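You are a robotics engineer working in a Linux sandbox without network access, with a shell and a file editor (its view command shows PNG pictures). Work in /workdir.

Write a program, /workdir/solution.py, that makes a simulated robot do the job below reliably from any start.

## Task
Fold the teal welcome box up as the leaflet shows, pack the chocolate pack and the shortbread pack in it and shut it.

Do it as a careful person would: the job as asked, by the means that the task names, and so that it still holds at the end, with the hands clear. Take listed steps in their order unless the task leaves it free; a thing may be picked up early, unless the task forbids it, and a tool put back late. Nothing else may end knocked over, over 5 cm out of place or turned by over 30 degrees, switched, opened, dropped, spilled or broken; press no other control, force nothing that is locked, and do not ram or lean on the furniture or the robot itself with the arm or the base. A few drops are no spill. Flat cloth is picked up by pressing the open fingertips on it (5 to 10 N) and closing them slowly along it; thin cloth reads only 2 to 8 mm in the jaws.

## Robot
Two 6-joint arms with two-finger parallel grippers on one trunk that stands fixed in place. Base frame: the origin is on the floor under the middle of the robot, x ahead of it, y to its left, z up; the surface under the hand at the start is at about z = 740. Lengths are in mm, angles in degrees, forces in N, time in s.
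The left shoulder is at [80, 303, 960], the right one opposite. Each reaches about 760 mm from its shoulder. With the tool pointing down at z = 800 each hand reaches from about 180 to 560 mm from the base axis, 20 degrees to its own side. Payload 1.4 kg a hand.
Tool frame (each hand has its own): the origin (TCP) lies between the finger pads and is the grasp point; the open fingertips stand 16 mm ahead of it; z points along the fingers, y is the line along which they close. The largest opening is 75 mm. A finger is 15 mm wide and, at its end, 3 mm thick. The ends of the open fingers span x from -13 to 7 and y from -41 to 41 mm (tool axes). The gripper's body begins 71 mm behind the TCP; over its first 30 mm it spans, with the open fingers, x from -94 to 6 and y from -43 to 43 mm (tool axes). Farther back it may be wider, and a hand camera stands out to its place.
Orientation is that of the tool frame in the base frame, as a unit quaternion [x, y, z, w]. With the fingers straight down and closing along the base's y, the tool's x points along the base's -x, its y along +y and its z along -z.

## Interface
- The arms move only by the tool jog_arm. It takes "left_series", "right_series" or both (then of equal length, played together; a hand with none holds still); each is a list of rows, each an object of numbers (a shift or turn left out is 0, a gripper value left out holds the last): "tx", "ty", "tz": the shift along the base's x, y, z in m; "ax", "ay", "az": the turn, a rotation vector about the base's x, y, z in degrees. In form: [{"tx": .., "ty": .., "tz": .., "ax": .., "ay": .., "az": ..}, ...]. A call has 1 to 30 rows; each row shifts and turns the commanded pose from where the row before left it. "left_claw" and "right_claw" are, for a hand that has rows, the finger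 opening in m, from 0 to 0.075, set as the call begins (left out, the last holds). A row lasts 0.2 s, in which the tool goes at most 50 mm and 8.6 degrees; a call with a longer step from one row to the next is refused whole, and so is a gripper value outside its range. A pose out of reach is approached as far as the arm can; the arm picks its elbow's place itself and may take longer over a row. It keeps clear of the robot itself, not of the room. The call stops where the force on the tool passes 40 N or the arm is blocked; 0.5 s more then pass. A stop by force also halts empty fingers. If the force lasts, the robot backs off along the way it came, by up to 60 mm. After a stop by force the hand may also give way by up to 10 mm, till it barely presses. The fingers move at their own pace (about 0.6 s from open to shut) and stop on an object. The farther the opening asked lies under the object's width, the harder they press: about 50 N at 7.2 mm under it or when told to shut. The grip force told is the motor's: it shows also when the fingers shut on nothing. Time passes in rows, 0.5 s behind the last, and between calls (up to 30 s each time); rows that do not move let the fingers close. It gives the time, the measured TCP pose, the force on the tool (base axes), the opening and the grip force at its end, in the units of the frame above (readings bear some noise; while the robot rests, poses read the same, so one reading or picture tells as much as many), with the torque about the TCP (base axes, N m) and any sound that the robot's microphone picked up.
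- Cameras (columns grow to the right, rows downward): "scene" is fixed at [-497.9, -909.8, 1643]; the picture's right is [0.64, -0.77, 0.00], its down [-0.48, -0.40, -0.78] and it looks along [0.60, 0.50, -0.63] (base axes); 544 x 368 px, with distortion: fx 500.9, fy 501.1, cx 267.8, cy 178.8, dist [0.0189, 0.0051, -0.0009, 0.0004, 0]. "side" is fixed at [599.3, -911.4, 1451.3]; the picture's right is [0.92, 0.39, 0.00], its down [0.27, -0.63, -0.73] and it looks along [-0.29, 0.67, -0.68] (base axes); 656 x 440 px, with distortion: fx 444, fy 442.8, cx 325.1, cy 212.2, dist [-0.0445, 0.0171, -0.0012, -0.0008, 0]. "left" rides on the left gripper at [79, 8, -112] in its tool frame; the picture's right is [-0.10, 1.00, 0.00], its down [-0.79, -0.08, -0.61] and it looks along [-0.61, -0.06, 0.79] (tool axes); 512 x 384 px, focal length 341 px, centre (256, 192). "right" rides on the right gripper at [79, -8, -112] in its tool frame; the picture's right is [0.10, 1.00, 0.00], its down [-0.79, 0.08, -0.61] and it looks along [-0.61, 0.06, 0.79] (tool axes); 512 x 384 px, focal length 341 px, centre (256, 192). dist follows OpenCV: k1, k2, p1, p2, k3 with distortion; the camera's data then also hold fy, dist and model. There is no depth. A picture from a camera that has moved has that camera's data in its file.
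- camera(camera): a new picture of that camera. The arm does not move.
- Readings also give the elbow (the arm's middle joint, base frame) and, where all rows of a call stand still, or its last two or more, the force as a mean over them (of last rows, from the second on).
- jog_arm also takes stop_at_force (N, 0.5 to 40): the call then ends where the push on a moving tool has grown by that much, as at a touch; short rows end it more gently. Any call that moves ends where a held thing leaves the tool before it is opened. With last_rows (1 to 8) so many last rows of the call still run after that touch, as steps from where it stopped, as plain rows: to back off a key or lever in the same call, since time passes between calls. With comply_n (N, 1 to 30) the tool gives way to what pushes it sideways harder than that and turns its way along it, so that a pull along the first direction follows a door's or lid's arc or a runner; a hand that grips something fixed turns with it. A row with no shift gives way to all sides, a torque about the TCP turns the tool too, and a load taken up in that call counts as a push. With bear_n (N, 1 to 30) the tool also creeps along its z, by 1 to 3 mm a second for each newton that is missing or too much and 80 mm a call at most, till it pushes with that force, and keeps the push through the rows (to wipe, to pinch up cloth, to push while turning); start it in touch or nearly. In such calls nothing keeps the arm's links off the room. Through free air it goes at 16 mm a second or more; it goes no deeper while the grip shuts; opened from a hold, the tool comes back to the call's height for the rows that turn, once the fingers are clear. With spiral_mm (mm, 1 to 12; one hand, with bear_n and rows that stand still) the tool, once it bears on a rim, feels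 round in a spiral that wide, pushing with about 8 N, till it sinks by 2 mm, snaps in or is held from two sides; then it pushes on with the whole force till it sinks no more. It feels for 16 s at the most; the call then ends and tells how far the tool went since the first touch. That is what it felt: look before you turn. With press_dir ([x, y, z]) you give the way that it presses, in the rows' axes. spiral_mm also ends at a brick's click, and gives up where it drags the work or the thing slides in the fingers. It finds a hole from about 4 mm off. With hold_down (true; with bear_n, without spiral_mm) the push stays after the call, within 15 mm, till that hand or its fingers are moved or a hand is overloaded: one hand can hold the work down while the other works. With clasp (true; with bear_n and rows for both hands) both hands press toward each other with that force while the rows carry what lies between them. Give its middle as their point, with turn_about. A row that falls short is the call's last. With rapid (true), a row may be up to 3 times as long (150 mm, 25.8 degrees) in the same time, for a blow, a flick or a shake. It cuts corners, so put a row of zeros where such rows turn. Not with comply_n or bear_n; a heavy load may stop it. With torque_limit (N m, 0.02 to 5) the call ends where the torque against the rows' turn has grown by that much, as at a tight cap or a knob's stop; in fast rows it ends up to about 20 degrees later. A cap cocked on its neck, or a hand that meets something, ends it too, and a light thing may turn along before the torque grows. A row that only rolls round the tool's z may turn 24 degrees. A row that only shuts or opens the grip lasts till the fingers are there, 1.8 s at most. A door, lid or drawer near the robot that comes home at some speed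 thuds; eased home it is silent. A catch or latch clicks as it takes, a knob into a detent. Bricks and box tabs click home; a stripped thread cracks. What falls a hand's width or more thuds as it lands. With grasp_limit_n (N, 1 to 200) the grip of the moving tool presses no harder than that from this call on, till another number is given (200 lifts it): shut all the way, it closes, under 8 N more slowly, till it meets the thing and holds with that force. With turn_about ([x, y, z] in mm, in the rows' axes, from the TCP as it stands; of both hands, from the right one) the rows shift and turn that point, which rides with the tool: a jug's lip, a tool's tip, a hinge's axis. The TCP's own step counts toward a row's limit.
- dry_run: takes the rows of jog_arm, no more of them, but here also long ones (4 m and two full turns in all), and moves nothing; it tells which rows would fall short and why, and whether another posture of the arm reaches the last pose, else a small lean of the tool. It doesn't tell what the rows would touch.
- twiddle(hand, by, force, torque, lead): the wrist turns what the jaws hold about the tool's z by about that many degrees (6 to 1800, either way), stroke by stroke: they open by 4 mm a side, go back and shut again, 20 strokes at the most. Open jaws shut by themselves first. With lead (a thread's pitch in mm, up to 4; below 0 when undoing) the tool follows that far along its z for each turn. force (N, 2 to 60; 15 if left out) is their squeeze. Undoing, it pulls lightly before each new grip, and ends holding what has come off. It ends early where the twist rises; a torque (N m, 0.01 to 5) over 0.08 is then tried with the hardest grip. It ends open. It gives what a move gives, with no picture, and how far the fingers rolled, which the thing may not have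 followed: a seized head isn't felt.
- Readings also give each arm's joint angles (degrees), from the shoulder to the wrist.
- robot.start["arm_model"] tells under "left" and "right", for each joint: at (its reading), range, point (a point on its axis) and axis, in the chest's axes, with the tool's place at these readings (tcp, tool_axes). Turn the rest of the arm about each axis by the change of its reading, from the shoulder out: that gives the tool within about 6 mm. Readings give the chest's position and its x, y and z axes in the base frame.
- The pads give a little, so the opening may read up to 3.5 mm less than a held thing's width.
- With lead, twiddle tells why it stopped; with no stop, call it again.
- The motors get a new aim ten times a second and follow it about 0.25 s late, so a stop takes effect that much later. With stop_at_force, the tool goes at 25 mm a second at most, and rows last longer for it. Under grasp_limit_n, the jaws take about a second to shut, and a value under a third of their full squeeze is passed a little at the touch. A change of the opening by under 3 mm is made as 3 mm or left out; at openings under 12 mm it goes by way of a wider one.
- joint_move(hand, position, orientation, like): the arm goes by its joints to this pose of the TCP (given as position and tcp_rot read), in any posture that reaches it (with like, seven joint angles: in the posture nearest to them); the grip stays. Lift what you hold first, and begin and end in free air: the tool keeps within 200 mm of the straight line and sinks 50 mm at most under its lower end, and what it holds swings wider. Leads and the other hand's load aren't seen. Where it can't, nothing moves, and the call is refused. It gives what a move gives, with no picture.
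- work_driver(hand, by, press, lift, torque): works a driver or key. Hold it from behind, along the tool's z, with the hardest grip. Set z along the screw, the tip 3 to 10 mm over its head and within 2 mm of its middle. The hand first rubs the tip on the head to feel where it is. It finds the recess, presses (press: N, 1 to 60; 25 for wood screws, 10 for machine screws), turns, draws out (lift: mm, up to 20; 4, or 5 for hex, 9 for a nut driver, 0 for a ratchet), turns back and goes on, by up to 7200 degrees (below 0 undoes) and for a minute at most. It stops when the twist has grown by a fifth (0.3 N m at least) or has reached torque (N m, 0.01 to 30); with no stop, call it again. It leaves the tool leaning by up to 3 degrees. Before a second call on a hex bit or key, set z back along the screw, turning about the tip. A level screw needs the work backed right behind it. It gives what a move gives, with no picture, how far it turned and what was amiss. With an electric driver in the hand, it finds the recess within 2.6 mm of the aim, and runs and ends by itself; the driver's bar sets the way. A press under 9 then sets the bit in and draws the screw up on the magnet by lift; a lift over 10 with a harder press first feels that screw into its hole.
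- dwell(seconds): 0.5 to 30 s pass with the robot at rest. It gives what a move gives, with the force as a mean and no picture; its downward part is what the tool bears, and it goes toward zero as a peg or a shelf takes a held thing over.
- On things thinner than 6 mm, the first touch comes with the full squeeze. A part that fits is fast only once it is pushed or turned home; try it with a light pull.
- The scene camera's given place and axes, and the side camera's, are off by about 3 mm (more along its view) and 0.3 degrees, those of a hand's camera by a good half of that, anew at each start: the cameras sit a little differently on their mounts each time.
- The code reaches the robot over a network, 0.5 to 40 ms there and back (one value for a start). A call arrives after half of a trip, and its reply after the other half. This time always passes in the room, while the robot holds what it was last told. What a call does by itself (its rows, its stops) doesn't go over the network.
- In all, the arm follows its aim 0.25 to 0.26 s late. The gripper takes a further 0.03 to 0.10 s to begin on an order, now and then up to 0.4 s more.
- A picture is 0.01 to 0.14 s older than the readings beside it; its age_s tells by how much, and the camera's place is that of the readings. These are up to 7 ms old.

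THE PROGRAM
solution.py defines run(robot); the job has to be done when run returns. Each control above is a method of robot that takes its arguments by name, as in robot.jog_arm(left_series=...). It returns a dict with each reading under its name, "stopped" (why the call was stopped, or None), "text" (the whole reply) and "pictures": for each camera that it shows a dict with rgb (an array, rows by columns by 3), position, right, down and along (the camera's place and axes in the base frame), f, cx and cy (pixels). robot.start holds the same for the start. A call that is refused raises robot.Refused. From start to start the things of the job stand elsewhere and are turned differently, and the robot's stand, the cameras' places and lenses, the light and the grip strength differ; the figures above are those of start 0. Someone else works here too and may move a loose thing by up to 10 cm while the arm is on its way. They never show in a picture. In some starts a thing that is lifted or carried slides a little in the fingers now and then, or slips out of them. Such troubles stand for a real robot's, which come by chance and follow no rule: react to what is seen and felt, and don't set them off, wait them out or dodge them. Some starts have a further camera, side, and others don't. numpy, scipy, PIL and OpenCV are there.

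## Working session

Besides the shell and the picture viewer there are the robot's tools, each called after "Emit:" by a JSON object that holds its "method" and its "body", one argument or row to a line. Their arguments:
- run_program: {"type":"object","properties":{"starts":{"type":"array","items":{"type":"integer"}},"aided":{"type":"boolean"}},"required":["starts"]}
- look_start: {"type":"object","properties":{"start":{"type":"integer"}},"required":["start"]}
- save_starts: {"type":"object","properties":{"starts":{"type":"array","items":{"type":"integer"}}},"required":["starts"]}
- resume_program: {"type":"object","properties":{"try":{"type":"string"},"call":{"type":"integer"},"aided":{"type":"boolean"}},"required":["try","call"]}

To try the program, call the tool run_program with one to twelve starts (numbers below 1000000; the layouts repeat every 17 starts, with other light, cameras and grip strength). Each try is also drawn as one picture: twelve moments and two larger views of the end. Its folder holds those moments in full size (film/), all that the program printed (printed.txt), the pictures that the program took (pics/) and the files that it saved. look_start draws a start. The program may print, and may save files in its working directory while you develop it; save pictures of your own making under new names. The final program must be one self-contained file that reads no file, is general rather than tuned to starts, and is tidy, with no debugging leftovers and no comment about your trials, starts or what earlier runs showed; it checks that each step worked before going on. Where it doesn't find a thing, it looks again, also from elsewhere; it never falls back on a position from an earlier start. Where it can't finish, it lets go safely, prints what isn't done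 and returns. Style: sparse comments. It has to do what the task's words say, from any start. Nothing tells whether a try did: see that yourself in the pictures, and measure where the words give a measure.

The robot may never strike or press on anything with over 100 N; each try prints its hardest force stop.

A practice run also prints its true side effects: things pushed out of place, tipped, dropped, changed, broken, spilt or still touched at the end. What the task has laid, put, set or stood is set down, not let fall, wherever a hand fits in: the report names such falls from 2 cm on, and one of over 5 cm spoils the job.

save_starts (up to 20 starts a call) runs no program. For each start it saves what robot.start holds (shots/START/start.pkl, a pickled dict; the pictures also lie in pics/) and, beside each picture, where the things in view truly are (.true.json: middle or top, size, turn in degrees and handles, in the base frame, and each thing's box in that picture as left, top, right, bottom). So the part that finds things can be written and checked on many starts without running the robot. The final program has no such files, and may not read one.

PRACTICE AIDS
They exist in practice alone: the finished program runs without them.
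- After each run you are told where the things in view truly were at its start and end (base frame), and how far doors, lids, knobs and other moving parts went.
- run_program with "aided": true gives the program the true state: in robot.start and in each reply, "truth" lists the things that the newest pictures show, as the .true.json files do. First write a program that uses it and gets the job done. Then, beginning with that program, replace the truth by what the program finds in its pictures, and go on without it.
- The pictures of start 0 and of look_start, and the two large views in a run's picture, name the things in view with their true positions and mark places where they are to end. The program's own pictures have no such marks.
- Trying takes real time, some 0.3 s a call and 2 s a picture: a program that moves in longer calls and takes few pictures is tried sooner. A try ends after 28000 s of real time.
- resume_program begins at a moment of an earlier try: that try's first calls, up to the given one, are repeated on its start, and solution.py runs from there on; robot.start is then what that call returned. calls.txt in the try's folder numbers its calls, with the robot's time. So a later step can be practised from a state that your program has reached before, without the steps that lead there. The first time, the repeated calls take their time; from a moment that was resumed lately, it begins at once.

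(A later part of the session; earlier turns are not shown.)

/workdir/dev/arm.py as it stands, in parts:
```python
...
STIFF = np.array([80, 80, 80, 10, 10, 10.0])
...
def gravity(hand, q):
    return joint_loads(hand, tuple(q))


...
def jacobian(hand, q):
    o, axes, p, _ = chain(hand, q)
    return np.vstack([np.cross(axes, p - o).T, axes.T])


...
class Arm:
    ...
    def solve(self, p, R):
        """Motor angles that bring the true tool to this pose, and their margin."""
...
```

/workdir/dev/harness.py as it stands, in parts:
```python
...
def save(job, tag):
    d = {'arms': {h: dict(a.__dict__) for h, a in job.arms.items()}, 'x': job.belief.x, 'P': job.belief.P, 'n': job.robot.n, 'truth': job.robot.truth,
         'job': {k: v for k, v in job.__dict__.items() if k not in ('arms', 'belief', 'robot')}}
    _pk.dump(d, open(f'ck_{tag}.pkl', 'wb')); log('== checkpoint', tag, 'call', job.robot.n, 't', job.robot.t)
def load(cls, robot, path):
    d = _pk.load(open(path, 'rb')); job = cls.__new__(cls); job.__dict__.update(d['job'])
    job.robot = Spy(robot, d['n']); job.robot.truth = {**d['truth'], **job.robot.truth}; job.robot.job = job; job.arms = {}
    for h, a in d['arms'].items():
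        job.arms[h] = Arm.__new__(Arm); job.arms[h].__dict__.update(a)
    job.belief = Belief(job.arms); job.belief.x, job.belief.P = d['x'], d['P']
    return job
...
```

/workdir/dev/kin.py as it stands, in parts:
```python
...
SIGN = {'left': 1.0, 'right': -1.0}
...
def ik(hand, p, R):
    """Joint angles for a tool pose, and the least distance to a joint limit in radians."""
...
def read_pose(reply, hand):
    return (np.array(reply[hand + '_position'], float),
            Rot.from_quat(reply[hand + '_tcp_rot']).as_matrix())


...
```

```bash
cd /workdir/dev; cat plan.py job.py harness.py x1.py build.sh
```

```text
from see import *
from functools import lru_cache
from scipy.spatial import ConvexHull, cKDTree

# ---------------------------------------------------------------- room to move

UP = np.array([0, 0, 1.0])


def surface(corners, step):
    points = [corners]
    for a, b, c in corners[ConvexHull(corners).simplices]:
        n = int(max(np.linalg.norm(b - a), np.linalg.norm(c - a), np.linalg.norm(c - b)) / step) + 1
        i, j = np.indices((n + 1, n + 1)).reshape(2, -1)
        points.append(a + (np.outer(i, b - a) + np.outer(j, c - a))[i + j <= n] / n)
    points = np.vstack(points)
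    return points[np.unique(np.round(points / step), axis=0, return_index=True)[1]]


@lru_cache(None)
def hand_cloud(width):
    return np.vstack([surface(piece, 6 if k in (0, 4) else 14) for k, piece in enumerate(hand_pieces(width))])


def arm_spine(hand, q):
    """Points along the links, which are about 42 mm in radius."""
    o, axes, _, _ = chain(hand, q)
    t = np.linspace(0, 1, 6)[:, None]
    return np.vstack([a + (b - a) * t for a, b in ((o[1], o[2]), (o[2], o[3]), (o[3], o[4]))])


PANEL_CLOUDS = []
for _k in range(len(NAMES)):
    _cells = np.argwhere(BLANK[::5, ::5] == _k)[:, ::-1] * 5.0 - [160, 210]
    PANEL_CLOUDS.append(np.vstack([np.c_[_cells, np.zeros(len(_cells))], EDGE_POINT[EDGE_PANEL == _k]]))


def box_cloud(place, angles):
    return np.vstack([c @ R.T + t for c, R, t in zip(PANEL_CLOUDS, *panel_frames(place, angles))])


def box_distance(points, corners):
    return np.linalg.norm(np.maximum(np.maximum(corners.min(0) - points, points - corners.max(0)), 0), axis=1).min()


MAST = cuboid((-60, -50, 0), (45, 50, 1500))


class Space:
    """What one hand has to keep clear of."""

    def __init__(self, hand, arms, things, fixtures):
        self.arm = arms[hand]
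        other = arms['left' if hand == 'right' else 'right']
        p, R = other.pose()
        self.other_hand = cKDTree(hand_cloud(round(other.width)) @ R.T + p)
        self.other_arm = cKDTree(arm_spine(other.hand, other.q))
        self.things, self.fixtures = cKDTree(things), cKDTree(fixtures)

    def gaps(self, q, width):
        """Distances to the work and the table, and to the robot and the furniture."""
        p, R = real_fk(self.arm.hand, q, self.arm.cal)
        cloud, spine = hand_cloud(round(width)) @ R.T + p, arm_spine(self.arm.hand, q)

        def near(tree, points, bound=70):
            return min(tree.query(points, distance_upper_bound=bound)[0].min(), bound)
        work = min(near(self.things, cloud), cloud[:, 2].min() - TABLE)
        rest = min(near(self.other_hand, cloud), near(self.other_arm, cloud, 112) - 42, near(self.other_hand, spine, 112) - 42,
                   near(self.other_arm, spine, 154) - 84, near(self.fixtures, cloud), near(self.fixtures, spine, 112) - 42,
                   box_distance(cloud, PLATFORM), box_distance(cloud, MAST), box_distance(spine, MAST) - 42)
        return work, rest


def joint_line(hand, a, b, step=40.0, turn=7.0):
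    reach = np.linalg.norm(jacobian(hand, (a + b) / 2) @ (b - a) * [1, 1, 1, 0, 0, 0])
    n = int(np.ceil(max(reach / step, np.abs(b - a).max() / RAD / turn, 1)))
    return [a + (b - a) * (k + 1) / n for k in range(n)]


def frame(z, y):
    """Tool axes with the fingers along z and closing as nearly along y as can be."""
    z = unit(z)
    y = unit(y - z * (z @ y))
    return np.c_[np.cross(y, z), y, z]


def heading(degrees):
    return np.array([np.cos(degrees * RAD), np.sin(degrees * RAD), 0])


def leaning(toward, lean, spin):
    """Tool axes: fingers down with the camera on the side spin, then tipped by lean so that they point toward a heading."""
    return rot(np.cross(heading(toward), UP) * lean * RAD) @ rz((spin - 180) * RAD) @ DOWN
from plan import *


class Trouble(Exception):
    pass


class Cell(Rig):
    """The robot with what it knows of the table."""

    def __init__(self, robot):
        super().__init__(robot)
        self.belief = Belief(self.arms)
        self.fixtures = np.array([[2000.0, 0, 0]])
        self.packs = {}
        self.random = np.random.default_rng(0)

    def spot(self, x, y, z=0.0):
        """A point of the box's frame (z over the table) in the room."""
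        place = self.belief.place
        return rz(place[2]) @ [x, y, z] + [place[0], place[1], TABLE]

    def way(self, x, y, z=0.0):
        return rz(self.belief.place[2]) @ [x, y, z]

    def in_box(self, p):
        return (p - self.spot(0, 0)) @ rz(self.belief.place[2])

    def space(self, hand):
        things = [box_cloud(self.belief.place, self.belief.angles)] + [pack.cloud() for pack in self.packs.values()]
        return Space(hand, self.arms, np.vstack(things), self.fixtures)

    def route(self, hand, goal, width, space=None, room=25.0):
        """Joint rows from here to the goal angles that keep clear of everything, or None."""
        arm, space = self.arms[hand], space or self.space(hand)
        start = arm.aim if arm.synced else arm.q
        width = max(width, arm.width)
        ends = [np.array(space.gaps(q, width)) for q in (start, goal)]

        def raised(q, by):
            p, R = fk(hand, q)
            inward = unit([60 - p[0], 300 * SIGN[hand] - p[1], 0])
            for lean, back in ((0, 0), (10, 0), (20, 0), (20, 40), (30, 80)):
                up, margin = ik(hand, p + by * UP + back * inward, rot(np.cross(UP, inward) * lean * RAD) @ R)
                if margin > 0.05:
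                    return up
            return q

        def clear(rows):
            tips = np.array([fk(hand, q)[0] for q in [start] + rows])
            gone = np.r_[0, np.cumsum(np.linalg.norm(np.diff(tips, axis=0), axis=1))][1:]
            for q, s in zip(rows, gone):
                need = np.minimum(room, np.minimum(ends[0] + 0.25 * s, ends[1] + 0.25 * (gone[-1] - s)) - 3)
                if (np.array(space.gaps(q, width)) < need).any():
                    return False
            return True
        home = ik(hand, *HOME[hand])[0]
        for first, last, via in ((0, 0, []), (0, 60, []), (60, 0, []), (60, 60, []), (120, 120, []), (200, 200, []),
                                 (60, 60, [home]), (140, 140, [home]), (220, 220, [home])):
            stops = [start] + ([raised(start, first)] if first else []) + via + ([raised(goal, last)] if last else []) + [goal]
            if clear([q for a, b in zip(stops, stops[1:]) for q in joint_line(hand, a, b, 20, 5)]):
                return [q for a, b in zip(stops, stops[1:]) for q in joint_line(hand, a, b)]
        return None

    def travel(self, hand, p, R, width=None, room=25.0):
        arm = self.arms[hand]
        if not arm.synced:
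            self.sync(arm)
        goal, margin = arm.solve(p, R)
        rows = self.route(hand, goal, arm.width if width is None else width, room=room) if margin > 0.02 else None
        if rows is None:
            raise Trouble(f'the {hand} hand has no free way to {np.round(p)}')
        self.run_rows(hand, rows, width)

    def run_rows(self, hand, rows, width=None):
        arm = self.arms[hand]
        rows = rows[:-1] + [rows[-1] + 0.3 * (([arm.aim] + rows)[-2] - rows[-1]), rows[-1]]
        return self.play({hand: [arm.command(q) for q in rows]}, None if width is None else {hand: width}, rest=1)

    def picture(self, name):
        return self.robot.camera(camera=name)['pictures'][name]

    def look(self, name):
        return self.belief.update(name, self.picture(name))[1]

    def worth(self, hand, q, blank):
        """How much a picture from these joint angles would tell."""
        belief, arm = self.belief, self.arms[hand]
        kept, arm.q = arm.q, q
        view = belief.view(hand, blank)
        A = belief.sensitivity(hand, blank)
        arm.q = kept
        uv, n, outer, J, _ = visible_edges(view, belief.place, belief.angles)
        if len(uv) < 10:
            return 0.0
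        J = J[outer & (sample(view.hidden, uv[:, None])[:, 0] == 0) & view.inside(uv, 100, 15)]
        H = J.T @ J
        noise = np.diag(np.r_[np.full(3, 0.6), np.full(3, 0.12 * RAD), np.zeros(len(H) - 6)] ** 2)
        H = H @ np.linalg.inv(np.eye(len(H)) + noise @ H)
        return np.linalg.slogdet(np.eye(len(H)) + A @ belief.P @ A.T @ H)[1] * min(1, len(J) / 60)

    def survey(self, hand, at=None, spread=110.0, tries=24):
        """Take the hand's camera where it learns most about the box, and look."""
        arm, space = self.arms[hand], self.space(hand)
        if not arm.synced:
            self.sync(arm)
        blank = dict(rgb=np.zeros((384, 512, 3), np.uint8), f=340.6, cx=256, cy=192)
        unsure = np.sqrt(np.trace(self.belief.P[self.belief.SLOT[hand], self.belief.SLOT[hand]][3:6, 3:6])) > 4 * RAD
        centre = self.spot(0, 30) if at is None else at
        options = []
        for _ in range(600):
            aim = centre + np.r_[self.random.uniform(-spread, spread, 2), 0]
            ahead = np.degrees(np.arctan2(aim[1] - 300 * SIGN[hand], aim[0] - 60))
            R = leaning(ahead + self.random.uniform(-90, 90), self.random.uniform(-10, 40), ahead + 180 + self.random.uniform(-95, 95))
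            sight = R @ unit([-0.42, 0, 0.9])
            p = aim - sight * self.random.uniform(210, 360) - R @ arm.mount[0]
            q, margin = ik(hand, p, R)
            if margin > 0.15 and sight[2] < -0.5 and min(space.gaps(q, 75)) > (60 if unsure else 35):
                options.append((self.worth(hand, q, blank) - 0.7 * np.abs(q - arm.q).max(), len(options), q))
                if len(options) == tries:
                    break
        for _, _, q in sorted(options, reverse=True)[:6]:
            rows = self.route(hand, q, 75, space, 45 if unsure else 25)
            if rows:
                self.run_rows(hand, rows, 75)
                return self.look(hand)
        return 0.0

    def park(self, hand):
        self.travel(hand, *HOME[hand])


HOME = {h: (np.array([290, 400 * s, 990.0]), leaning(20 * s, 15, 180 + 20 * s)) for h, s in SIGN.items()}


import pickle as _pk, copy as _cp, os as _os
np.set_printoptions(precision=1, suppress=True, linewidth=200)
_LOG = open('log.txt', 'w')
def log(*a):
    print(*a, file=_LOG, flush=True)
class Spy:
    def __init__(self, robot, n=0):
        self._r, self.n, self.start, self.Refused = robot, n, robot.start, robot.Refused
        self.truth, self.trace, self.job, self.t = {}, [], None, 0
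        self.note(robot.start)
    def note(self, r):
        for t in r.get('truth') or []:
            self.truth[t['name'].replace('teal welcome ', '')] = t
    def __getattr__(self, name):
        f = getattr(self._r, name)
        def call(**k):
            r = f(**k); self.n += 1; self.note(r); self.t = r.get('time', self.t)
            extra = [l for l in r['text'].split('\n') if not l.startswith(('time', 'left_', 'right_', 'chest', 'right joints', 'left joints', 'taken'))]
            if extra: log('   !', self.n, name, ' | '.join(extra)[:260])
            self.trace.append((self.n, name, k, {a: b for a, b in r.items() if a != 'pictures'}, {h: (a.cmd, a.push.copy(), a.synced) for h, a in self.job.arms.items()} if self.job else None))
            return r
        return call
    SHORT = {'right side': 'side+', 'left side': 'side-', 'right front ear': 'front ear+', 'left front ear': 'front ear-', 'right back ear': 'back ear+', 'left back ear': 'back ear-', 'front wall': 'front', 'wall top': 'top', 'inner wall': 'inner', 'back wall': 'back', 'lid': 'lid', 'lid flap': 'flap', 'right lid wing': 'wing+', 'left lid wing': 'wing-'}
    def angles(self):
        return {s: self.truth['box ' + n]['now'] for n, s in self.SHORT.items() if 'box ' + n in self.truth}
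    def tell(self):
        b = self.truth.get('box')
        if not b: return ''
        return f"T {b['centre'][0]:.0f},{b['centre'][1]:.0f},{b['centre'][2]:.0f} y{b['yaw']:.0f} t{b['tilt']} " + ' '.join(f"{k.replace('ront ','').replace('ack ','')}={v:.0f}" for k, v in self.angles().items() if abs(v) > .9)
def save(job, tag):
    d = {'arms': {h: dict(a.__dict__) for h, a in job.arms.items()}, 'x': job.belief.x, 'P': job.belief.P, 'n': job.robot.n, 'truth': job.robot.truth,
         'job': {k: v for k, v in job.__dict__.items() if k not in ('arms', 'belief', 'robot')}}
    _pk.dump(d, open(f'ck_{tag}.pkl', 'wb')); log('== checkpoint', tag, 'call', job.robot.n, 't', job.robot.t)
def load(cls, robot, path):
    d = _pk.load(open(path, 'rb')); job = cls.__new__(cls); job.__dict__.update(d['job'])
    job.robot = Spy(robot, d['n']); job.robot.truth = {**d['truth'], **job.robot.truth}; job.robot.job = job; job.arms = {}
    for h, a in d['arms'].items():
        job.arms[h] = Arm.__new__(Arm); job.arms[h].__dict__.update(a)
    job.belief = Belief(job.arms); job.belief.x, job.belief.P = d['x'], d['P']
    return job
def finish(job):
    _pk.dump(job.robot.trace, open('trace.pkl', 'wb'))

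_look = Cell.look
def _logged_look(self, name):
    pic = self.picture(name)
    _pk.dump((name, pic, {h: dict(a.__dict__) for h, a in self.arms.items()}, self.belief.x.copy(), self.belief.P.copy(), dict(self.robot.truth)), open(f'v{self.robot.n:03d}.pkl', 'wb'))
    v, share = self.belief.update(name, pic)
    log('look', self.robot.n, name, round(share, 2), self.belief.place[:2], round(self.belief.place[2] / RAD, 1), ' '.join(f"{k.replace('ront ','').replace('ack ','')}={self.belief.angle(k):.0f}" for k in CREASES if abs(self.belief.angle(k)) > .9), '|', self.robot.tell())
    return share
Cell.look = _logged_look
def snap(self, name):
    pic = self.picture(name)
    _pk.dump((name, pic, {h: dict(a.__dict__) for h, a in self.arms.items()}, self.belief.x.copy(), self.belief.P.copy(), dict(self.robot.truth)), open(f'v{self.robot.n:03d}.pkl', 'wb'))
Cell.snap = snap
def tipoff(R, side, w):
    ys = [side * w / 2] if side else [-3, 3]
    c = np.array([(x, y, 16) for x in (-5, 6) for y in ys]) @ R.T
    return c[c[:, 2].argmin()]
def run(robot):
    robot = Spy(robot); J = Cell(robot); robot.job = J; B = J.belief
    J.fixtures = np.array([(555 + .72 * z, y, 740 + z) for y in range(-400, 40, 15) for z in range(0, 270, 10)])
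    pic = robot.start['pictures']['scene']
    B.place[:] = find_blank([B.view('scene', pic)])[0]; B.update('scene', pic)
    J.park('right')
    for h in ('left', 'right'):
        for k in range(6): J.survey(h)
        J.park(h)
    J.look('scene')
    save(J, 'cal')
    L, Rr = J.arms['left'], J.arms['right']
    R = leaning(-60, 35, 120); o = tipoff(R, 0, 0); p = J.spot(40, -60, 2.7) - o
    J.travel('left', p + [0, 0, 30], R, 0); log('settle', J.settle('left', p + [0, 0, 30], R))
    J.go('left', p + [0, 0, 5], R, 10); log(J.in_box(L.pose()[0] + o), L.force)
    for f in (3, 6):
        J.go('left', p, R, 10, force=unit(R[:, 2] - UP) * f); log('hold', f, J.in_box(L.pose()[0] + L.pose()[1] @ R.T @ o), L.force)
    out = J.way(-1, 0); up = UP
    R = frame(-UP - .18 * out + np.tan(30 * RAD) * np.array([0, 1, 0]), -out); o = tipoff(R, -1, 75)
    def pose(r, z): return J.spot(-91.5 - r, 50, z) - o, R
    def tip(): p, R2 = Rr.pose(); return J.in_box(p + R2 @ R.T @ o)
    J.travel('right', *pose(53, 30), 75); J.look('right'); J.go('right', *pose(53, 6), 10); log(tip()); log('settle', J.settle('right', *pose(53, 6), .7), tip())
    J.go('right', *pose(53, 0), 3, force=-2 * up); log('down', tip(), Rr.force)
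    save(J, 'down'); J.snap('right'); J.snap('side')
    J.go('right', *pose(49, 0), 3, force=-1 * up - 2.5 * out); log('in', tip(), Rr.force, robot.tell())
    for a in (3, 8, 15, 25, 35, 45, 55, 65):
        c, s = np.cos(a * RAD), np.sin(a * RAD)
        J.go('right', *pose(49 * c, 49 * s), 5, force=-2.5 * (c * out + s * up) * (1 if a < 50 else .3)); log(a, tip(), Rr.force, robot.tell())
        if a in (15, 45): J.snap('right'); J.snap('side')
    for r in (0, -10, -20, -30, -38):
        J.go('right', *pose(r, 30), 6); log('push', r, tip(), Rr.force, robot.tell())
        J.go('right', *pose(42, 30), 10); log('  back', tip(), robot.tell())
    robot.dwell(seconds=20); log(robot.tell())
    J.go('right', *pose(42, 100), 20); J.snap('right'); J.snap('side'); J.snap('scene'); log(robot.tell())
    save(J, 'end'); finish(J)
#!/bin/bash
# usage: build.sh files...
cd /workdir/dev
cat kin.py arm.py box.py see.py plan.py job.py "$@" | grep -vE '^from (kin|arm|box|see|job|plan|folds) import \*' > ../solution.py
python3 -m py_compile ../solution.py && rm -rf ../__pycache__
```

```bash
cd /workdir/runs; ls; ls 006_start10 006_start10/pics 006_start10/film; cat 006_start10/log.txt; cat 006_start10/printed.txt | tail -30
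```

```text
002_start3
003_start10
004_start10
005_start10
006_start10
006_start10:
calls.txt
ck_cal.pkl
ck_down.pkl
ck_end.pkl
film
film.png
log.txt
pics
printed.txt
solution.py
trace.pkl
v003.pkl
v005.pkl
v007.pkl
v009.pkl
v011.pkl
v013.pkl
v016.pkl
v018.pkl
v020.pkl
v022.pkl
v024.pkl
v026.pkl
v028.pkl
v038.pkl
v045.pkl
v046.pkl
v051.pkl
v052.pkl
v056.pkl
v057.pkl
v072.pkl
v073.pkl
v074.pkl

006_start10/film:
00_0s.png
01_16s.png
02_32s.png
03_45s.png
04_60s.png
05_70s.png
06_75s.png
07_85s.png
08_96s.png
09_109s.png
10_141s.png
11_143s.png

006_start10/pics:
000_left.json
000_left.png
000_right.json
000_right.png
000_scene.json
000_scene.png
000_side.json
000_side.png
004_left.json
004_left.png
006_left.json
006_left.png
009_left.json
009_left.png
011_left.json
011_left.png
014_left.json
014_left.png
016_left.json
016_left.png
020_right.json
020_right.png
023_right.json
023_right.png
026_right.json
026_right.png
028_right.json
028_right.png
031_right.json
031_right.png
034_right.json
034_right.png
036_scene.json
036_scene.png
049_right.json
049_right.png
057_right.json
057_right.png
058_side.json
058_side.png
064_right.json
064_right.png
065_side.json
065_side.png
069_right.json
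069_right.png
070_side.json
070_side.png
090_right.json
090_right.png
091_side.json
091_side.png
092_scene.json
092_scene.png
look 3 left 1.0 [354.7 -39.2] 176.8  | T 354,-43,741 y177 t0 
look 5 left 0.99 [352.6 -39.4] 176.9  | T 354,-43,741 y177 t0 
look 7 left 1.1 [351.5 -39.4] 177.0  | T 354,-43,741 y177 t0 
look 9 left 1.01 [351.6 -39.5] 177.0  | T 354,-43,741 y177 t0 
look 11 left 1.0 [351.4 -39.6] 177.0  | T 354,-43,741 y177 t0 
look 13 left 0.98 [351.4 -39.7] 177.0  | T 354,-43,741 y177 t0 
look 16 right 1.0 [351.4 -39.9] 177.0  | T 354,-43,741 y177 t0 
look 18 right 1.0 [351.1 -40. ] 177.0  | T 354,-43,741 y177 t0 
look 20 right 1.0 [351.2 -40.1] 177.0  | T 354,-43,741 y177 t0 
look 22 right 0.99 [351.2 -40.1] 177.0  | T 354,-43,741 y177 t0 
look 24 right 1.0 [351.1 -40.1] 177.0  | T 354,-43,741 y177 t0 
look 26 right 1.0 [351.1 -40.1] 177.0  | T 354,-43,741 y177 t0 
look 28 scene 1.0 [351.4 -39.9] 177.0  | T 354,-43,741 y177 t0 
== checkpoint cal call 28 t 63.8
settle 1.3781897849629237
[ 39.1 -58.4   8.4] [-2.1 -1.   5. ]
hold 3 [ 41.3 -59.7   1.4] [-1.1  0.  10.7]
hold 6 [ 42.  -58.5   1.3] [-1.6  1.1 10.7]
look 38 right 0.97 [351.4 -39.9] 177.0  | T 354,-43,741 y177 t0 
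[-149.6   50.5    9.2]
settle 5.716016438737214 [-148.5   48.5   10.1]
down [-144.    51.3   -0.4] [1.7 0.  6.5]
== checkpoint down call 44 t 86.3
in [-143.1   51.2   -0.2] [10.8  0.4 -1.1] T 354,-44,741 y177 t0 
3 [-139.8   50.7    0.5] [ 4.6 -0.5 -3.6] T 354,-44,741 y177 t0 
8 [-139.8   50.7    1. ] [ 7.8  0.8 -5.9] T 354,-44,741 y177 t0 
15 [-135.6   56.6    2.8] [ 6.  -0.1 -4.2] T 351,-45,741 y175 t0 side-=2
25 [-123.3   60.     8.2] [ 9.8  2.  -3.1] T 350,-46,741 y174 t0 side-=1
35 [-117.5   59.7   16.8] [10.3  1.  -3.6] T 350,-46,741 y174 t0 side-=1
45 [-113.1   60.    21.5] [10.6  1.3 -2.7] T 350,-46,741 y174 t0 side-=1
55 [-120.5   55.7   35. ] [10.9  1.5 -1.9] T 350,-46,741 y174 t0 side-=1
65 [-114.    55.    37.5] [11.1  1.2 -3.2] T 350,-46,741 y174 t0 side-=1
push 0 [-94.7  54.4  27.6] [ 8.6  0.1 -3.4] T 350,-46,741 y174 t0 side-=1
  back [-134.6   48.9   30.5] T 350,-46,741 y174 t0 side-=1
push -10 [-84.9  49.8  29.1] [ 9.9  0.  -3.3] T 350,-46,741 y174 t0 side-=1
  back [-136.3   48.4   30.4] T 350,-46,741 y174 t0 side-=1
push -20 [-73.8  49.   29.1] [ 8.1  1.4 -2.8] T 350,-46,741 y174 t0 side-=1
  back [-136.7   49.4   30.4] T 350,-46,741 y174 t0 side-=1
push -30 [-64.   50.1  30.5] [ 9.8  1.2 -2.2] T 350,-46,741 y174 t0 side-=1
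  back [-134.8   48.4   32.1] T 350,-46,741 y174 t0 side-=1
push -38 [-57.2  48.2  29.9] [ 8.3  1.  -2.6] T 350,-46,741 y174 t0 side-=1
  back [-135.4   48.4   31.3] T 350,-47,741 y174 t0 side-=1
T 350,-47,741 y174 t0 side-=1
T 350,-47,741 y174 t0 side-=1
== checkpoint end call 74 t 142.9
```

View /workdir/start0/pics/000_side.png

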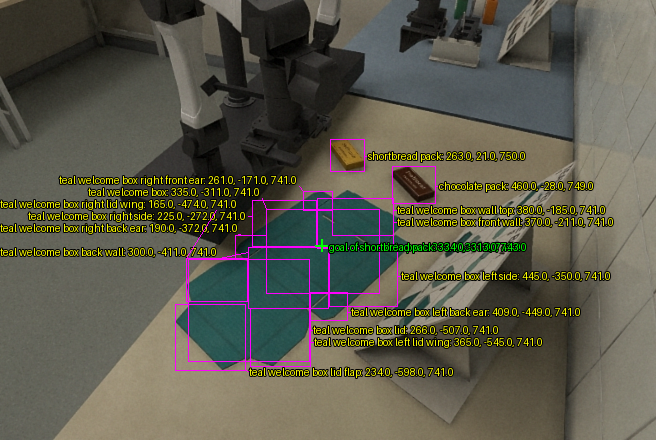

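```bash
cd /workdir/runs/006_start10/pics; python3 -c "
from PIL import Image
ims=[Image.open(f) for f in ['057_right.png','064_right.png','069_right.png']]
s=[Image.open(f).crop((200,100,520,340)).resize((512,384),Image.LANCZOS) for f in ['058_side.png','065_side.png','070_side.png']]
W=Image.new('RGB',(1536,768))
for i,m in enumerate(ims): W.paste(m,(512*i,0))
for i,m in enumerate(s): W.paste(m,(512*i,384))
W.save('/tmp/a.png')"
```

```text
(no output)
```

View /tmp/a.png

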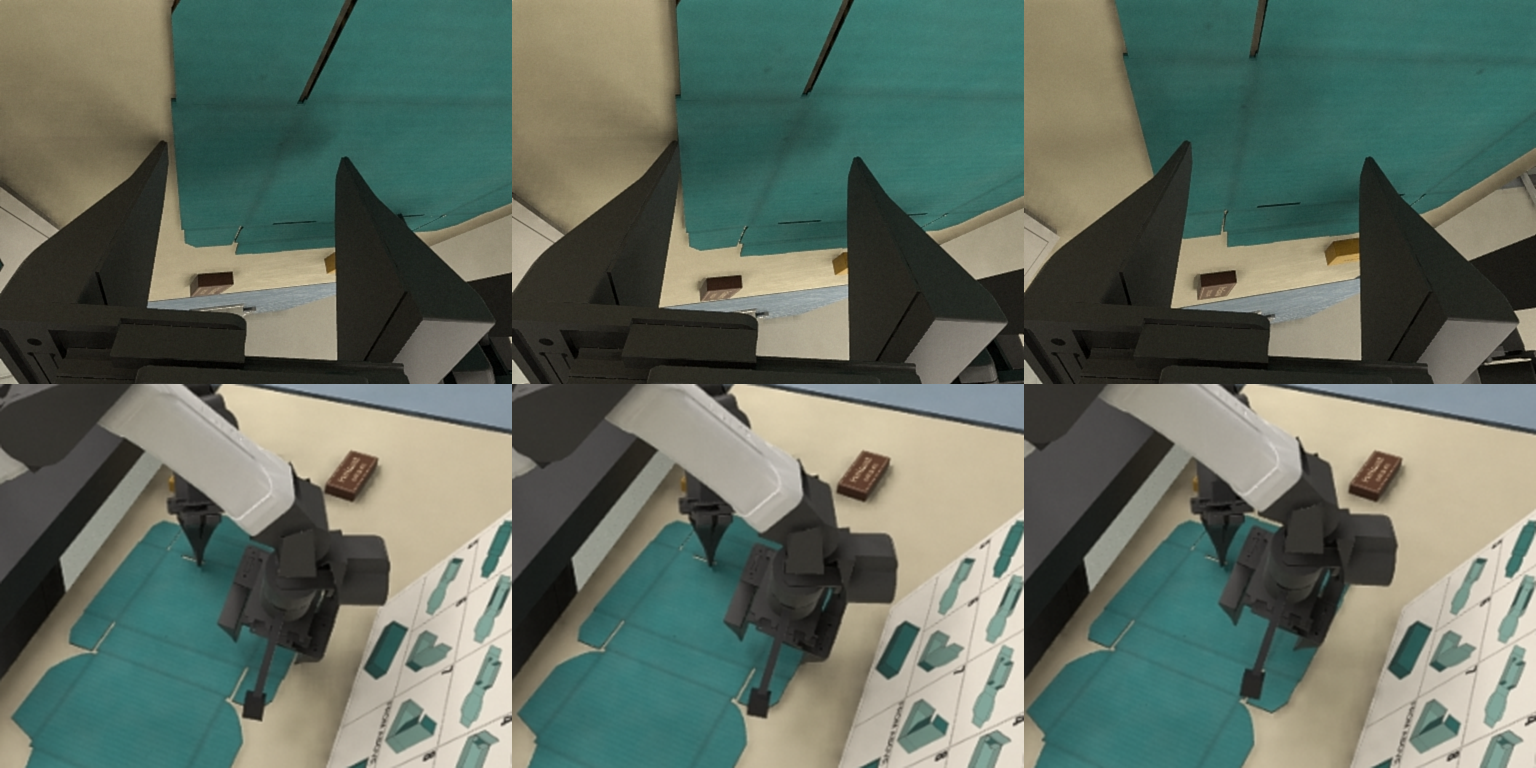

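```bash
cd /workdir/dev; cat > a6.py <<'EOF'
from arm import *
import pickle
np.set_printoptions(precision=2, suppress=True, linewidth=200)
tr=pickle.load(open('../runs/006_start10/trace.pkl','rb'))
print(tr[5][3].keys())
for h in SIGN:
    E=[];T=[]
    for n,name,k,r,st in tr:
        if name!='jog_arm' or h+'_series' not in k: continue
        cmd,push,sy=st[h]
        qc=ik(h,*cmd)[0]; q=ik(h,*read_pose(r,h))[0]
        J=jacobian(h,q)
        tau=J[:3].T@np.array(r[h+'_wrist_force'])/1000+J[3:].T@np.array(r[h+'_torque'])
        E.append(qc-q);T.append(tau)
        print(h[0],n,'e',np.degrees(qc-q),'push',push.round(1),'tau',tau,'g',gravity(h,q)[1:5])
    E=np.array(E);T=np.array(T)
    print([np.polyfit(E[:,j],T[:,j],1).round(2) for j in range(6)])
EOF
python3 a6.py
```

```text
dict_keys(['stopped', 'text', 'time', 'left_position', 'left_tcp_rot', 'left_wrist_force', 'left_torque', 'left_width', 'left_grip_force', 'left_joint angles', 'left_elbow', 'right_position', 'right_tcp_rot', 'right_wrist_force', 'right_torque', 'right_width', 'right_grip_force', 'right_joint angles', 'right_elbow', "left joints allow a turn about the tool's z of", 'chest position', 'chest axes', 'truth'])
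l 2 e [-0.21  1.7  -1.39 -0.82 -1.35  0.76] push [-1.  1. -1. -1. -1.  1.] tau [-0.77  1.68  3.83  3.25 -0.08 -0.51] g [11.86  5.27  0.25  0.22]
l 4 e [-0.54 -2.24  1.41 -1.08  1.18 -0.96] push [-1. -1.  1. -1.  1. -1.] tau [ 0.59 -0.95 -2.93 -2.11  0.12 -0.05] g [ 8.95  5.22  0.23 -0.01]
l 6 e [ 0.53 -2.01  0.96 -0.94 -0.93  0.89] push [ 1. -1.  1. -1. -1.  1.] tau [ 0.6  -0.29 -2.49 -1.8   0.29  0.17] g [7.8  5.17 0.44 0.26]
l 8 e [-0.47  1.24 -0.47  0.88 -1.07 -1.25] push [-1.  1. -1.  1. -1. -1.] tau [-0.9   1.66  3.48  2.9   0.27 -0.18] g [12.09  4.98 -0.07  0.32]
l 10 e [-0.34 -1.73  0.88 -0.98  1.29  0.84] push [-1. -1.  1. -1.  1.  1.] tau [ 0.7  -0.24 -2.22 -1.42  0.19  0.12] g [5.92 5.03 0.81 0.08]
l 12 e [ 0.66  1.18 -1.13  1.37 -1.35  1.32] push [ 1.  1. -1.  1. -1.  1.] tau [-1.13  0.5   2.68  1.78 -0.41 -0.39] g [6.73 4.16 0.19 0.33]
l 14 e [ 0.43 -1.05 -1.31  1.22  1.28 -0.95] push [ 1. -1. -1.  1.  1. -1.] tau [-0.46  0.92  0.79 -0.25 -0.4  -0.01] g [3.59 5.64 0.58 0.  ]
l 29 e [-0.74  0.9   1.58 -1.88 -0.96  0.53] push [-1.  1.  1. -1. -1.  1.] tau [ 0.57 -1.01 -0.86 -0.29  0.27 -0.05] g [7.27 4.34 0.99 0.05]
l 30 e [-0.52 -1.66  1.09 -1.78 -1.    0.34] push [-1. -1.  1. -1. -1.  1.] tau [ 0.65  0.61 -1.19 -0.66  0.35  0.05] g [7.08 4.23 0.99 0.05]
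l 31 e [ 0.35 -1.43 -0.74  0.79 -1.01 -0.64] push [ 1. -1. -1.  1. -1. -1.] tau [-0.23  1.97  1.5   0.56  0.01  0.07] g [7.15 4.4  1.02 0.05]
l 32 e [ 0.57  1.61  0.32 -0.91 -0.88 -0.41] push [ 1.  1.  1. -1. -1. -1.] tau [ 0.16 -2.15 -2.12 -0.92  0.09  0.12] g [7.14 4.34 1.01 0.05]
l 33 e [ 0.69  1.36  0.3  -0.72  0.81 -0.49] push [ 1.  1.  1. -1.  1. -1.] tau [-0.45 -1.32 -0.89 -0.3  -0.26 -0.01] g [7.13 4.27 1.   0.05]
l 34 e [ 0.45  1.51  0.69 -1.65  0.63 -0.27] push [ 1.   1.   1.  -1.   0.8 -0.7] tau [-0.96 -1.64 -0.93 -0.35 -0.51 -0.08] g [7.42 3.89 0.99 0.05]
l 35 e [ 0.24  1.97  0.87 -0.99 -0.28 -0.4 ] push [ 0.5  1.   1.  -1.  -0.1 -1. ] tau [-0.38 -3.57 -2.17 -0.85 -0.19  0.05] g [7.47 3.76 0.98 0.05]
l 36 e [ 0.04  2.57  0.97  2.49 -1.02 -0.17] push [-0.1  1.   1.   1.  -0.9 -1. ] tau [-0.14 -3.37 -1.69 -0.62 -0.07 -0.03] g [7.46 3.75 0.98 0.05]
[array([-33.41,  -0.1 ]), array([-26.22,  -0.36]), array([-107.8 ,    0.16]), array([23.41,  0.06]), array([-4.74, -0.05]), array([-3.28, -0.05])]
r 1 e [-0.05 -0.97  1.26 -1.94 -0.95 -0.64] push [-1. -1.  1. -1. -1. -1.] tau [ 0.66 -0.67 -2.33 -1.37  0.59  0.21] g [ 4.08  5.52  0.44 -0.01]
r 15 e [ 0.26  1.1   0.46 -1.37  1.34 -1.28] push [ 1.  1.  1. -1.  1. -1.] tau [-0.3  -0.5  -0.17  0.42 -0.16  0.19] g [ 4.52  4.63  0.18 -0.28]
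r 17 e [ 0.35  1.39 -0.82  0.59 -1.34 -0.74] push [ 1.  1. -1.  1. -1. -1.] tau [-0.25  1.63  3.64  2.42  0.14  0.55] g [ 9.97  4.84  0.1  -0.09]
r 19 e [-0.37 -1.26  0.89  1.12 -1.06  0.89] push [-1. -1.  1.  1. -1.  1.] tau [-0.06 -0.5  -2.38 -1.69  0.15  0.03] g [3.63 5.09 0.03 0.  ]
r 21 e [-0.34  0.92 -1.02  1.42  1.31 -0.8 ] push [-1.  1. -1.  1.  1. -1.] tau [0.65 0.68 2.47 1.4  0.01 0.3 ] g [ 6.32  4.04 -0.53 -0.27]
r 23 e [ 0.44 -1.1   0.76 -1.26  1.08  1.29] push [ 1. -1.  1. -1.  1.  1.] tau [-1.51 -0.33 -2.04 -1.2  -0.84  0.09] g [ 3.1   4.69  0.43 -0.31]
r 25 e [ 0.58  1.45 -1.11  1.33 -1.44 -0.81] push [ 1.  1. -1.  1. -1. -1.] tau [-0.26  1.59  3.85  2.91  0.12  0.19] g [10.41  5.11  0.04 -0.  ]
r 27 e [-0.15 -1.08  0.63 -1.1   1.14  1.13] push [-1. -1.  1. -1.  1.  1.] tau [ 0.34 -0.72 -2.56 -1.57  0.15 -0.02] g [ 4.16  5.55  0.47 -0.04]
r 37 e [ 0.65  1.15 -0.47 -1.89  1.34 -0.7 ] push [ 1.  1. -1. -1.  1. -1.] tau [0.76 1.49 3.69 2.81 0.02 0.62] g [11.09  4.72  0.06 -0.34]
r 39 e [ 0.63  1.51  1.18 -1.44  1.12 -0.57] push [ 1.  1.  1. -1.  1. -1.] tau [-0.49 -1.34 -0.89 -0.07 -0.11  0.12] g [11.19  4.6   0.08 -0.34]
r 40 e [ 0.53 -1.4   2.22 -1.88  1.21 -0.75] push [ 1. -1.  1. -1.  1. -1.] tau [-1.29 -0.52 -1.56 -1.13 -0.53 -0.12] g [11.18  4.61  0.09 -0.34]
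r 41 e [-0.17 -1.52  1.67 -1.68  1.15 -0.86] push [-1. -1.  1. -1.  1. -1.] tau [-0.72 -0.92 -2.77 -1.98 -0.31 -0.23] g [11.09  4.52  0.07 -0.34]
r 42 e [ 0.25 -1.55 -0.63  0.58  1.27 -0.79] push [ 1. -1. -1.  1.  1. -1.] tau [ 0.41  1.63  1.42  0.47 -0.2   0.11] g [11.17  4.61  0.08 -0.34]
r 43 e [ 0.31 -1.6   1.06 -1.37  1.18 -0.8 ] push [ 1. -1.  1. -1.  1. -1.] tau [-0.74 -0.35 -1.78 -1.38 -0.31 -0.11] g [11.18  4.62  0.09 -0.34]
r 44 e [ 0.35  2.2   0.54 -1.39 -1.47 -0.58] push [ 1.  1.  1. -1. -1. -1.] tau [-0.39 -3.06 -1.99 -0.36  0.24  0.01] g [11.15  4.51  0.06 -0.33]
r 47 e [ 0.83 -1.5   2.01  1.01  2.07  1.44] push [ 1. -1.  1. -1.  1.  1.] tau [-1.88 -1.55 -3.5  -2.46 -0.76 -0.57] g [11.11  4.51  0.07 -0.33]
r 48 e [ 0.8  -2.05  0.24  2.88  1.91  1.29] push [ 1. -1. -1.  1.  1.  1.] tau [-1.08  0.51 -0.93 -1.2  -0.6  -0.36] g [11.1   4.5   0.05 -0.34]
r 49 e [ 0.79 -2.59  0.46  3.17  0.67  1.22] push [ 1. -1. -1.  1. -0.  1.] tau [-1.2   0.83 -1.65 -2.02 -0.64 -0.51] g [11.11  4.5   0.05 -0.34]
r 50 e [ 0.86 -2.3   0.95  3.56  0.52  1.21] push [ 1. -1.  1.  1. -1.  1.] tau [-1.23  0.43 -1.38 -1.6  -0.47 -0.39] g [10.98  4.48  0.03 -0.33]
r 53 e [ 0.58 -2.79  1.61  0.66  0.82  1.27] push [ 1. -1.  1.  1. -1.  1.] tau [-1.04 -0.79 -3.12 -2.62 -0.48 -0.63] g [10.87  4.45 -0.03 -0.32]
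r 54 e [ 0.4  -2.34  1.2   0.46  0.65  0.87] push [ 1. -1.  1.  1. -1.  1.] tau [-1.49 -0.47 -2.98 -2.59 -0.66 -0.65] g [10.7   4.47 -0.03 -0.32]
r 55 e [ 0.42 -2.36  0.8  -0.73  0.42  0.59] push [ 1.  -1.   1.  -0.6 -1.   1. ] tau [-1.49 -0.63 -3.07 -2.43 -0.6  -0.49] g [10.53  4.48 -0.01 -0.32]
r 58 e [ 0.5  -2.12  0.78 -0.94  0.21  0.71] push [ 1. -1.  1. -1. -1.  1.] tau [-1.48 -0.83 -3.26 -2.45 -0.56 -0.5 ] g [10.39  4.61  0.08 -0.32]
r 59 e [ 0.5  -2.66  1.25 -1.27  0.07  1.02] push [ 1. -1.  1. -1. -1.  1.] tau [-1.66 -0.34 -3.04 -2.49 -0.69 -0.52] g [10.23  4.59  0.08 -0.33]
r 60 e [ 0.76 -1.92  0.24 -0.85  0.42  0.95] push [ 1.  -1.   1.  -1.  -0.2  1. ] tau [-1.6   0.02 -2.2  -1.82 -0.8  -0.41] g [ 9.68  4.4   0.12 -0.33]
r 61 e [-0.6   1.69 -1.4   1.37  1.33 -1.11] push [-1.   1.  -1.   1.   0.9 -1. ] tau [1.73 1.64 3.71 2.52 0.33 0.51] g [10.76  4.65  0.09 -0.33]
r 62 e [ 0.54 -2.09  0.79 -1.06 -0.57  0.98] push [ 1.  -1.   1.  -1.  -0.6  1. ] tau [-1.9  -0.21 -2.67 -2.07 -0.81 -0.49] g [ 9.47  4.36  0.13 -0.33]
r 63 e [-0.47  1.31 -0.8   1.06  1.08 -0.96] push [-1.   1.  -1.   1.   0.9 -1. ] tau [1.36 0.68 2.75 2.14 0.33 0.46] g [10.81  4.66  0.08 -0.34]
r 64 e [ 0.41 -1.95  0.5  -0.78 -1.17  0.71] push [ 1. -1.  1. -1. -1.  1.] tau [-1.1  -0.27 -2.42 -1.83 -0.4  -0.42] g [ 9.19  4.3   0.14 -0.33]
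r 65 e [-0.35  1.52 -1.19  1.52  1.15 -1.09] push [-1.   1.  -1.   1.   0.9 -1. ] tau [1.97 1.52 3.86 2.71 0.49 0.57] g [10.79  4.66  0.09 -0.34]
r 66 e [ 0.61 -1.82  0.69 -1.35 -1.23  0.97] push [ 1. -1.  1. -1. -1.  1.] tau [-1.54 -0.72 -3.13 -2.17 -0.52 -0.47] g [ 8.93  4.26  0.15 -0.33]
r 67 e [-0.58  1.9  -1.45  1.37  1.3  -1.15] push [-1.  1. -1.  1.  1. -1.] tau [1.41 1.24 3.65 2.71 0.3  0.59] g [10.75  4.66  0.09 -0.34]
r 68 e [ 0.51 -2.17  1.04 -1.21 -1.35  0.99] push [ 1. -1.  1. -1. -1.  1.] tau [-1.33 -0.33 -2.48 -1.78 -0.47 -0.38] g [ 8.77  4.22  0.16 -0.33]
r 69 e [-0.36  1.39 -0.78  0.75  0.89 -0.8 ] push [-1.  1. -1.  1.  1. -1.] tau [1.51 1.51 3.87 2.75 0.32 0.6 ] g [10.8   4.66  0.08 -0.34]
r 71 e [-0.07 -2.76 -0.39  0.75  0.89 -0.59] push [-0.8 -1.  -1.   1.   1.  -0.8] tau [ 0.39  1.96  1.37  0.18 -0.24  0.04] g [10.64  5.02  0.07 -0.34]
[array([-120.03,    0.14]), array([9.1 , 0.19]), array([-136.76,    0.33]), array([18.59, -0.48]), array([-2.13, -0.21]), array([-19.36,  -0.03])]
```

```bash
cd /workdir/dev; cat > a7.py <<'EOF'
from arm import *
import pickle
from scipy.optimize import least_squares
np.set_printoptions(precision=2, suppress=True, linewidth=200)
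tr=pickle.load(open('../runs/006_start10/trace.pkl','rb'))
for h in SIGN:
    D=[]
    for n,name,k,r,st in tr:
        if name!='jog_arm' or h+'_series' not in k: continue
        cmd,push,sy=st[h]
        qc=ik(h,*cmd)[0]; q=ik(h,*read_pose(r,h))[0]
        J=jacobian(h,q); J[:3]/=1000
        D.append((n,qc-q,J,np.array(r[h+'_wrist_force']),np.array(r[h+'_torque'])))
    def pred(x,d):
        return -np.linalg.solve(d[2].T,x[:6]*d[1]+np.r_[0,x[6:9],0,0])
    s=least_squares(lambda x:np.concatenate([pred(x,d)[:3]-d[3] for d in D]),np.r_[STIFF,0,0,0])
    print(h,s.x,np.sqrt(np.mean(s.fun**2)))
    for d in D[:22]:
        print(d[0],pred(s.x,d),d[3],d[4])
EOF
python3 a7.py
```

```text
left [37.84 47.41 34.41  3.46 -0.4   1.98 -0.1  -0.26 -0.27] 1.4697824273263855
2 [-11.79   9.4   -0.54  -2.14  -2.51   0.92] [-10.5   7.8  -0.1] [0.16 0.01 0.12]
4 [ 7.23 -8.87  1.42  2.49  1.86 -0.2 ] [ 6.3 -6.7  1.5] [ 0.03  0.14 -0.1 ]
6 [ 7.94 -1.61 -0.52  0.54  2.09 -0.69] [ 8.5 -1.5 -0.5] [0.11 0.13 0.15]
8 [-8.85  4.94  0.   -1.   -1.82  0.97] [-11.8   6.7  -0.6] [ 0.07 -0.2  -0.07]
10 [ 5.84 -3.4  -1.64  0.96  1.38 -0.12] [ 7.  -3.1 -1.2] [-0.05  0.21  0.02]
12 [-7.01  0.85  1.57 -0.21 -1.39  0.66] [-8.3  1.3  1.9] [ 0.09 -0.11  0.1 ]
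14 [ 0.92 -0.81 -3.32  0.14  0.24 -0.  ] [ 1.9 -0.7 -4. ] [-0.07 -0.13 -0.1 ]
29 [ 2.44 -0.21  4.41  0.83  1.01 -0.19] [1.1 0.4 2.9] [0.12 0.09 0.14]
30 [ 5.22 -4.   -3.    0.92  1.07 -0.18] [ 4.9 -3.5 -3.8] [0.13 0.07 0.09]
31 [ 0.18 -1.15 -3.97  0.01 -0.11  0.01] [-0.4 -0.3 -5.6] [-0.04 -0.18 -0.03]
32 [-2.99  1.8   5.39  0.37  0.01  0.05] [ 1.5 -1.   5.3] [ 0.13  0.01 -0.03]
33 [-2.82  1.18  4.73  0.4  -0.    0.07] [-0.9 -0.4  4. ] [ 0.06  0.11 -0.08]
34 [-1.57  0.58  5.82  0.7   0.36  0.02] [-2.1 -1.   5. ] [ 0.03  0.13 -0.08]
35 [-1.48  1.18  7.17  0.67  0.41 -0.02] [-1.1  0.  10.7] [ 0.23  0.13 -0.06]
36 [-2.12  2.4   8.17  0.36  0.21 -0.01] [-1.6  1.1 10.7] [0.22 0.11 0.05]
right [35.4  43.06 36.52  7.41  7.67  9.07 -0.06 -0.27 -0.04] 1.7654565397477866
1 [ 4.17 -1.48  3.65  0.68  1.3  -0.06] [6.3 0.3 4.3] [ 0.18  0.04 -0.06]
15 [-2.87  0.37  2.67 -0.32 -0.42 -0.35] [-1.3 -1.   3.4] [-0.12  0.17 -0.09]
17 [-6.49 -5.64 -0.15  1.54 -1.49 -0.05] [-7.9 -6.7 -1.1] [ 0.17 -0.02 -0.11]
19 [ 3.75  3.26  0.15 -0.59  0.92  0.27] [5.6 4.  1.9] [0.16 0.   0.12]
21 [-6.26  2.75 -1.48 -0.73 -1.36 -0.51] [-7.1  2.6 -1.1] [-0.15 -0.09 -0.05]
23 [ 4.51 -3.67 -0.91  0.24  1.03  1.07] [ 6.8 -3.2 -0.4] [-0.16  0.07  0.03]
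25 [-8.21 -9.12 -3.13  2.31 -1.89 -0.1 ] [-8.9 -9.3 -2.4] [ 0.18  0.03 -0.14]
27 [ 3.1  -1.78  1.51  0.32  1.06  0.19] [ 6.3 -1.5  4.4] [-0.07  0.14  0.04]
37 [-5.77 -2.24  1.51  0.17 -1.18 -0.63] [-10.8  -3.2   1.2] [-0.18  0.11 -0.07]
39 [ 0.48 -0.88  3.07 -0.26  0.19  0.06] [ 1.3 -0.4  3.1] [-0.21  0.12 -0.07]
40 [13.01  1.99 -0.37 -0.89  3.21  1.47] [ 5.6 -0.2 -0.8] [-0.17  0.05 -0.09]
41 [10.35  2.35 -1.09 -0.81  2.62  1.18] [ 8.8  2.7 -1.5] [-0.21  0.13 -0.08]
42 [-0.36  0.   -2.98  0.04 -0.1  -0.23] [-2.5  0.  -3. ] [-0.12 -0.12 -0.09]
43 [ 8.17  1.36 -1.43 -0.57  2.07  0.89] [ 6.4  1.6 -1.6] [-0.15  0.13 -0.11]
44 [-4.2  -1.53  3.84  0.27 -0.81 -0.43] [1.7 0.  6.5] [-0.04 -0.03 -0.06]
47 [11.16  0.81 -1.91 -0.55  2.42  1.36] [10.8  0.4 -1.1] [-0.16 -0.07  0.09]
48 [ 4.07 -0.25 -4.14  0.04  0.63  0.41] [ 4.6 -0.5 -3.6] [ 0.   -0.2   0.03]
49 [ 6.28  0.31 -4.95  0.1   1.19  0.63] [ 7.8  0.8 -5.9] [ 0.07 -0.16  0.03]
50 [ 7.4   0.54 -4.42  0.03  1.41  0.69] [ 6.  -0.1 -4.2] [ 0.17 -0.18 -0.03]
53 [12.8   1.59 -3.64 -0.47  3.02  1.48] [ 9.8  2.  -3.1] [-0.03 -0.24  0.07]
54 [ 9.75  1.33 -2.99 -0.38  2.32  1.12] [10.3  1.  -3.6] [-0.01 -0.16  0.11]
55 [ 8.5   0.91 -2.79 -0.32  2.17  1.03] [10.6  1.3 -2.7] [-0.09  0.05  0.06]
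```

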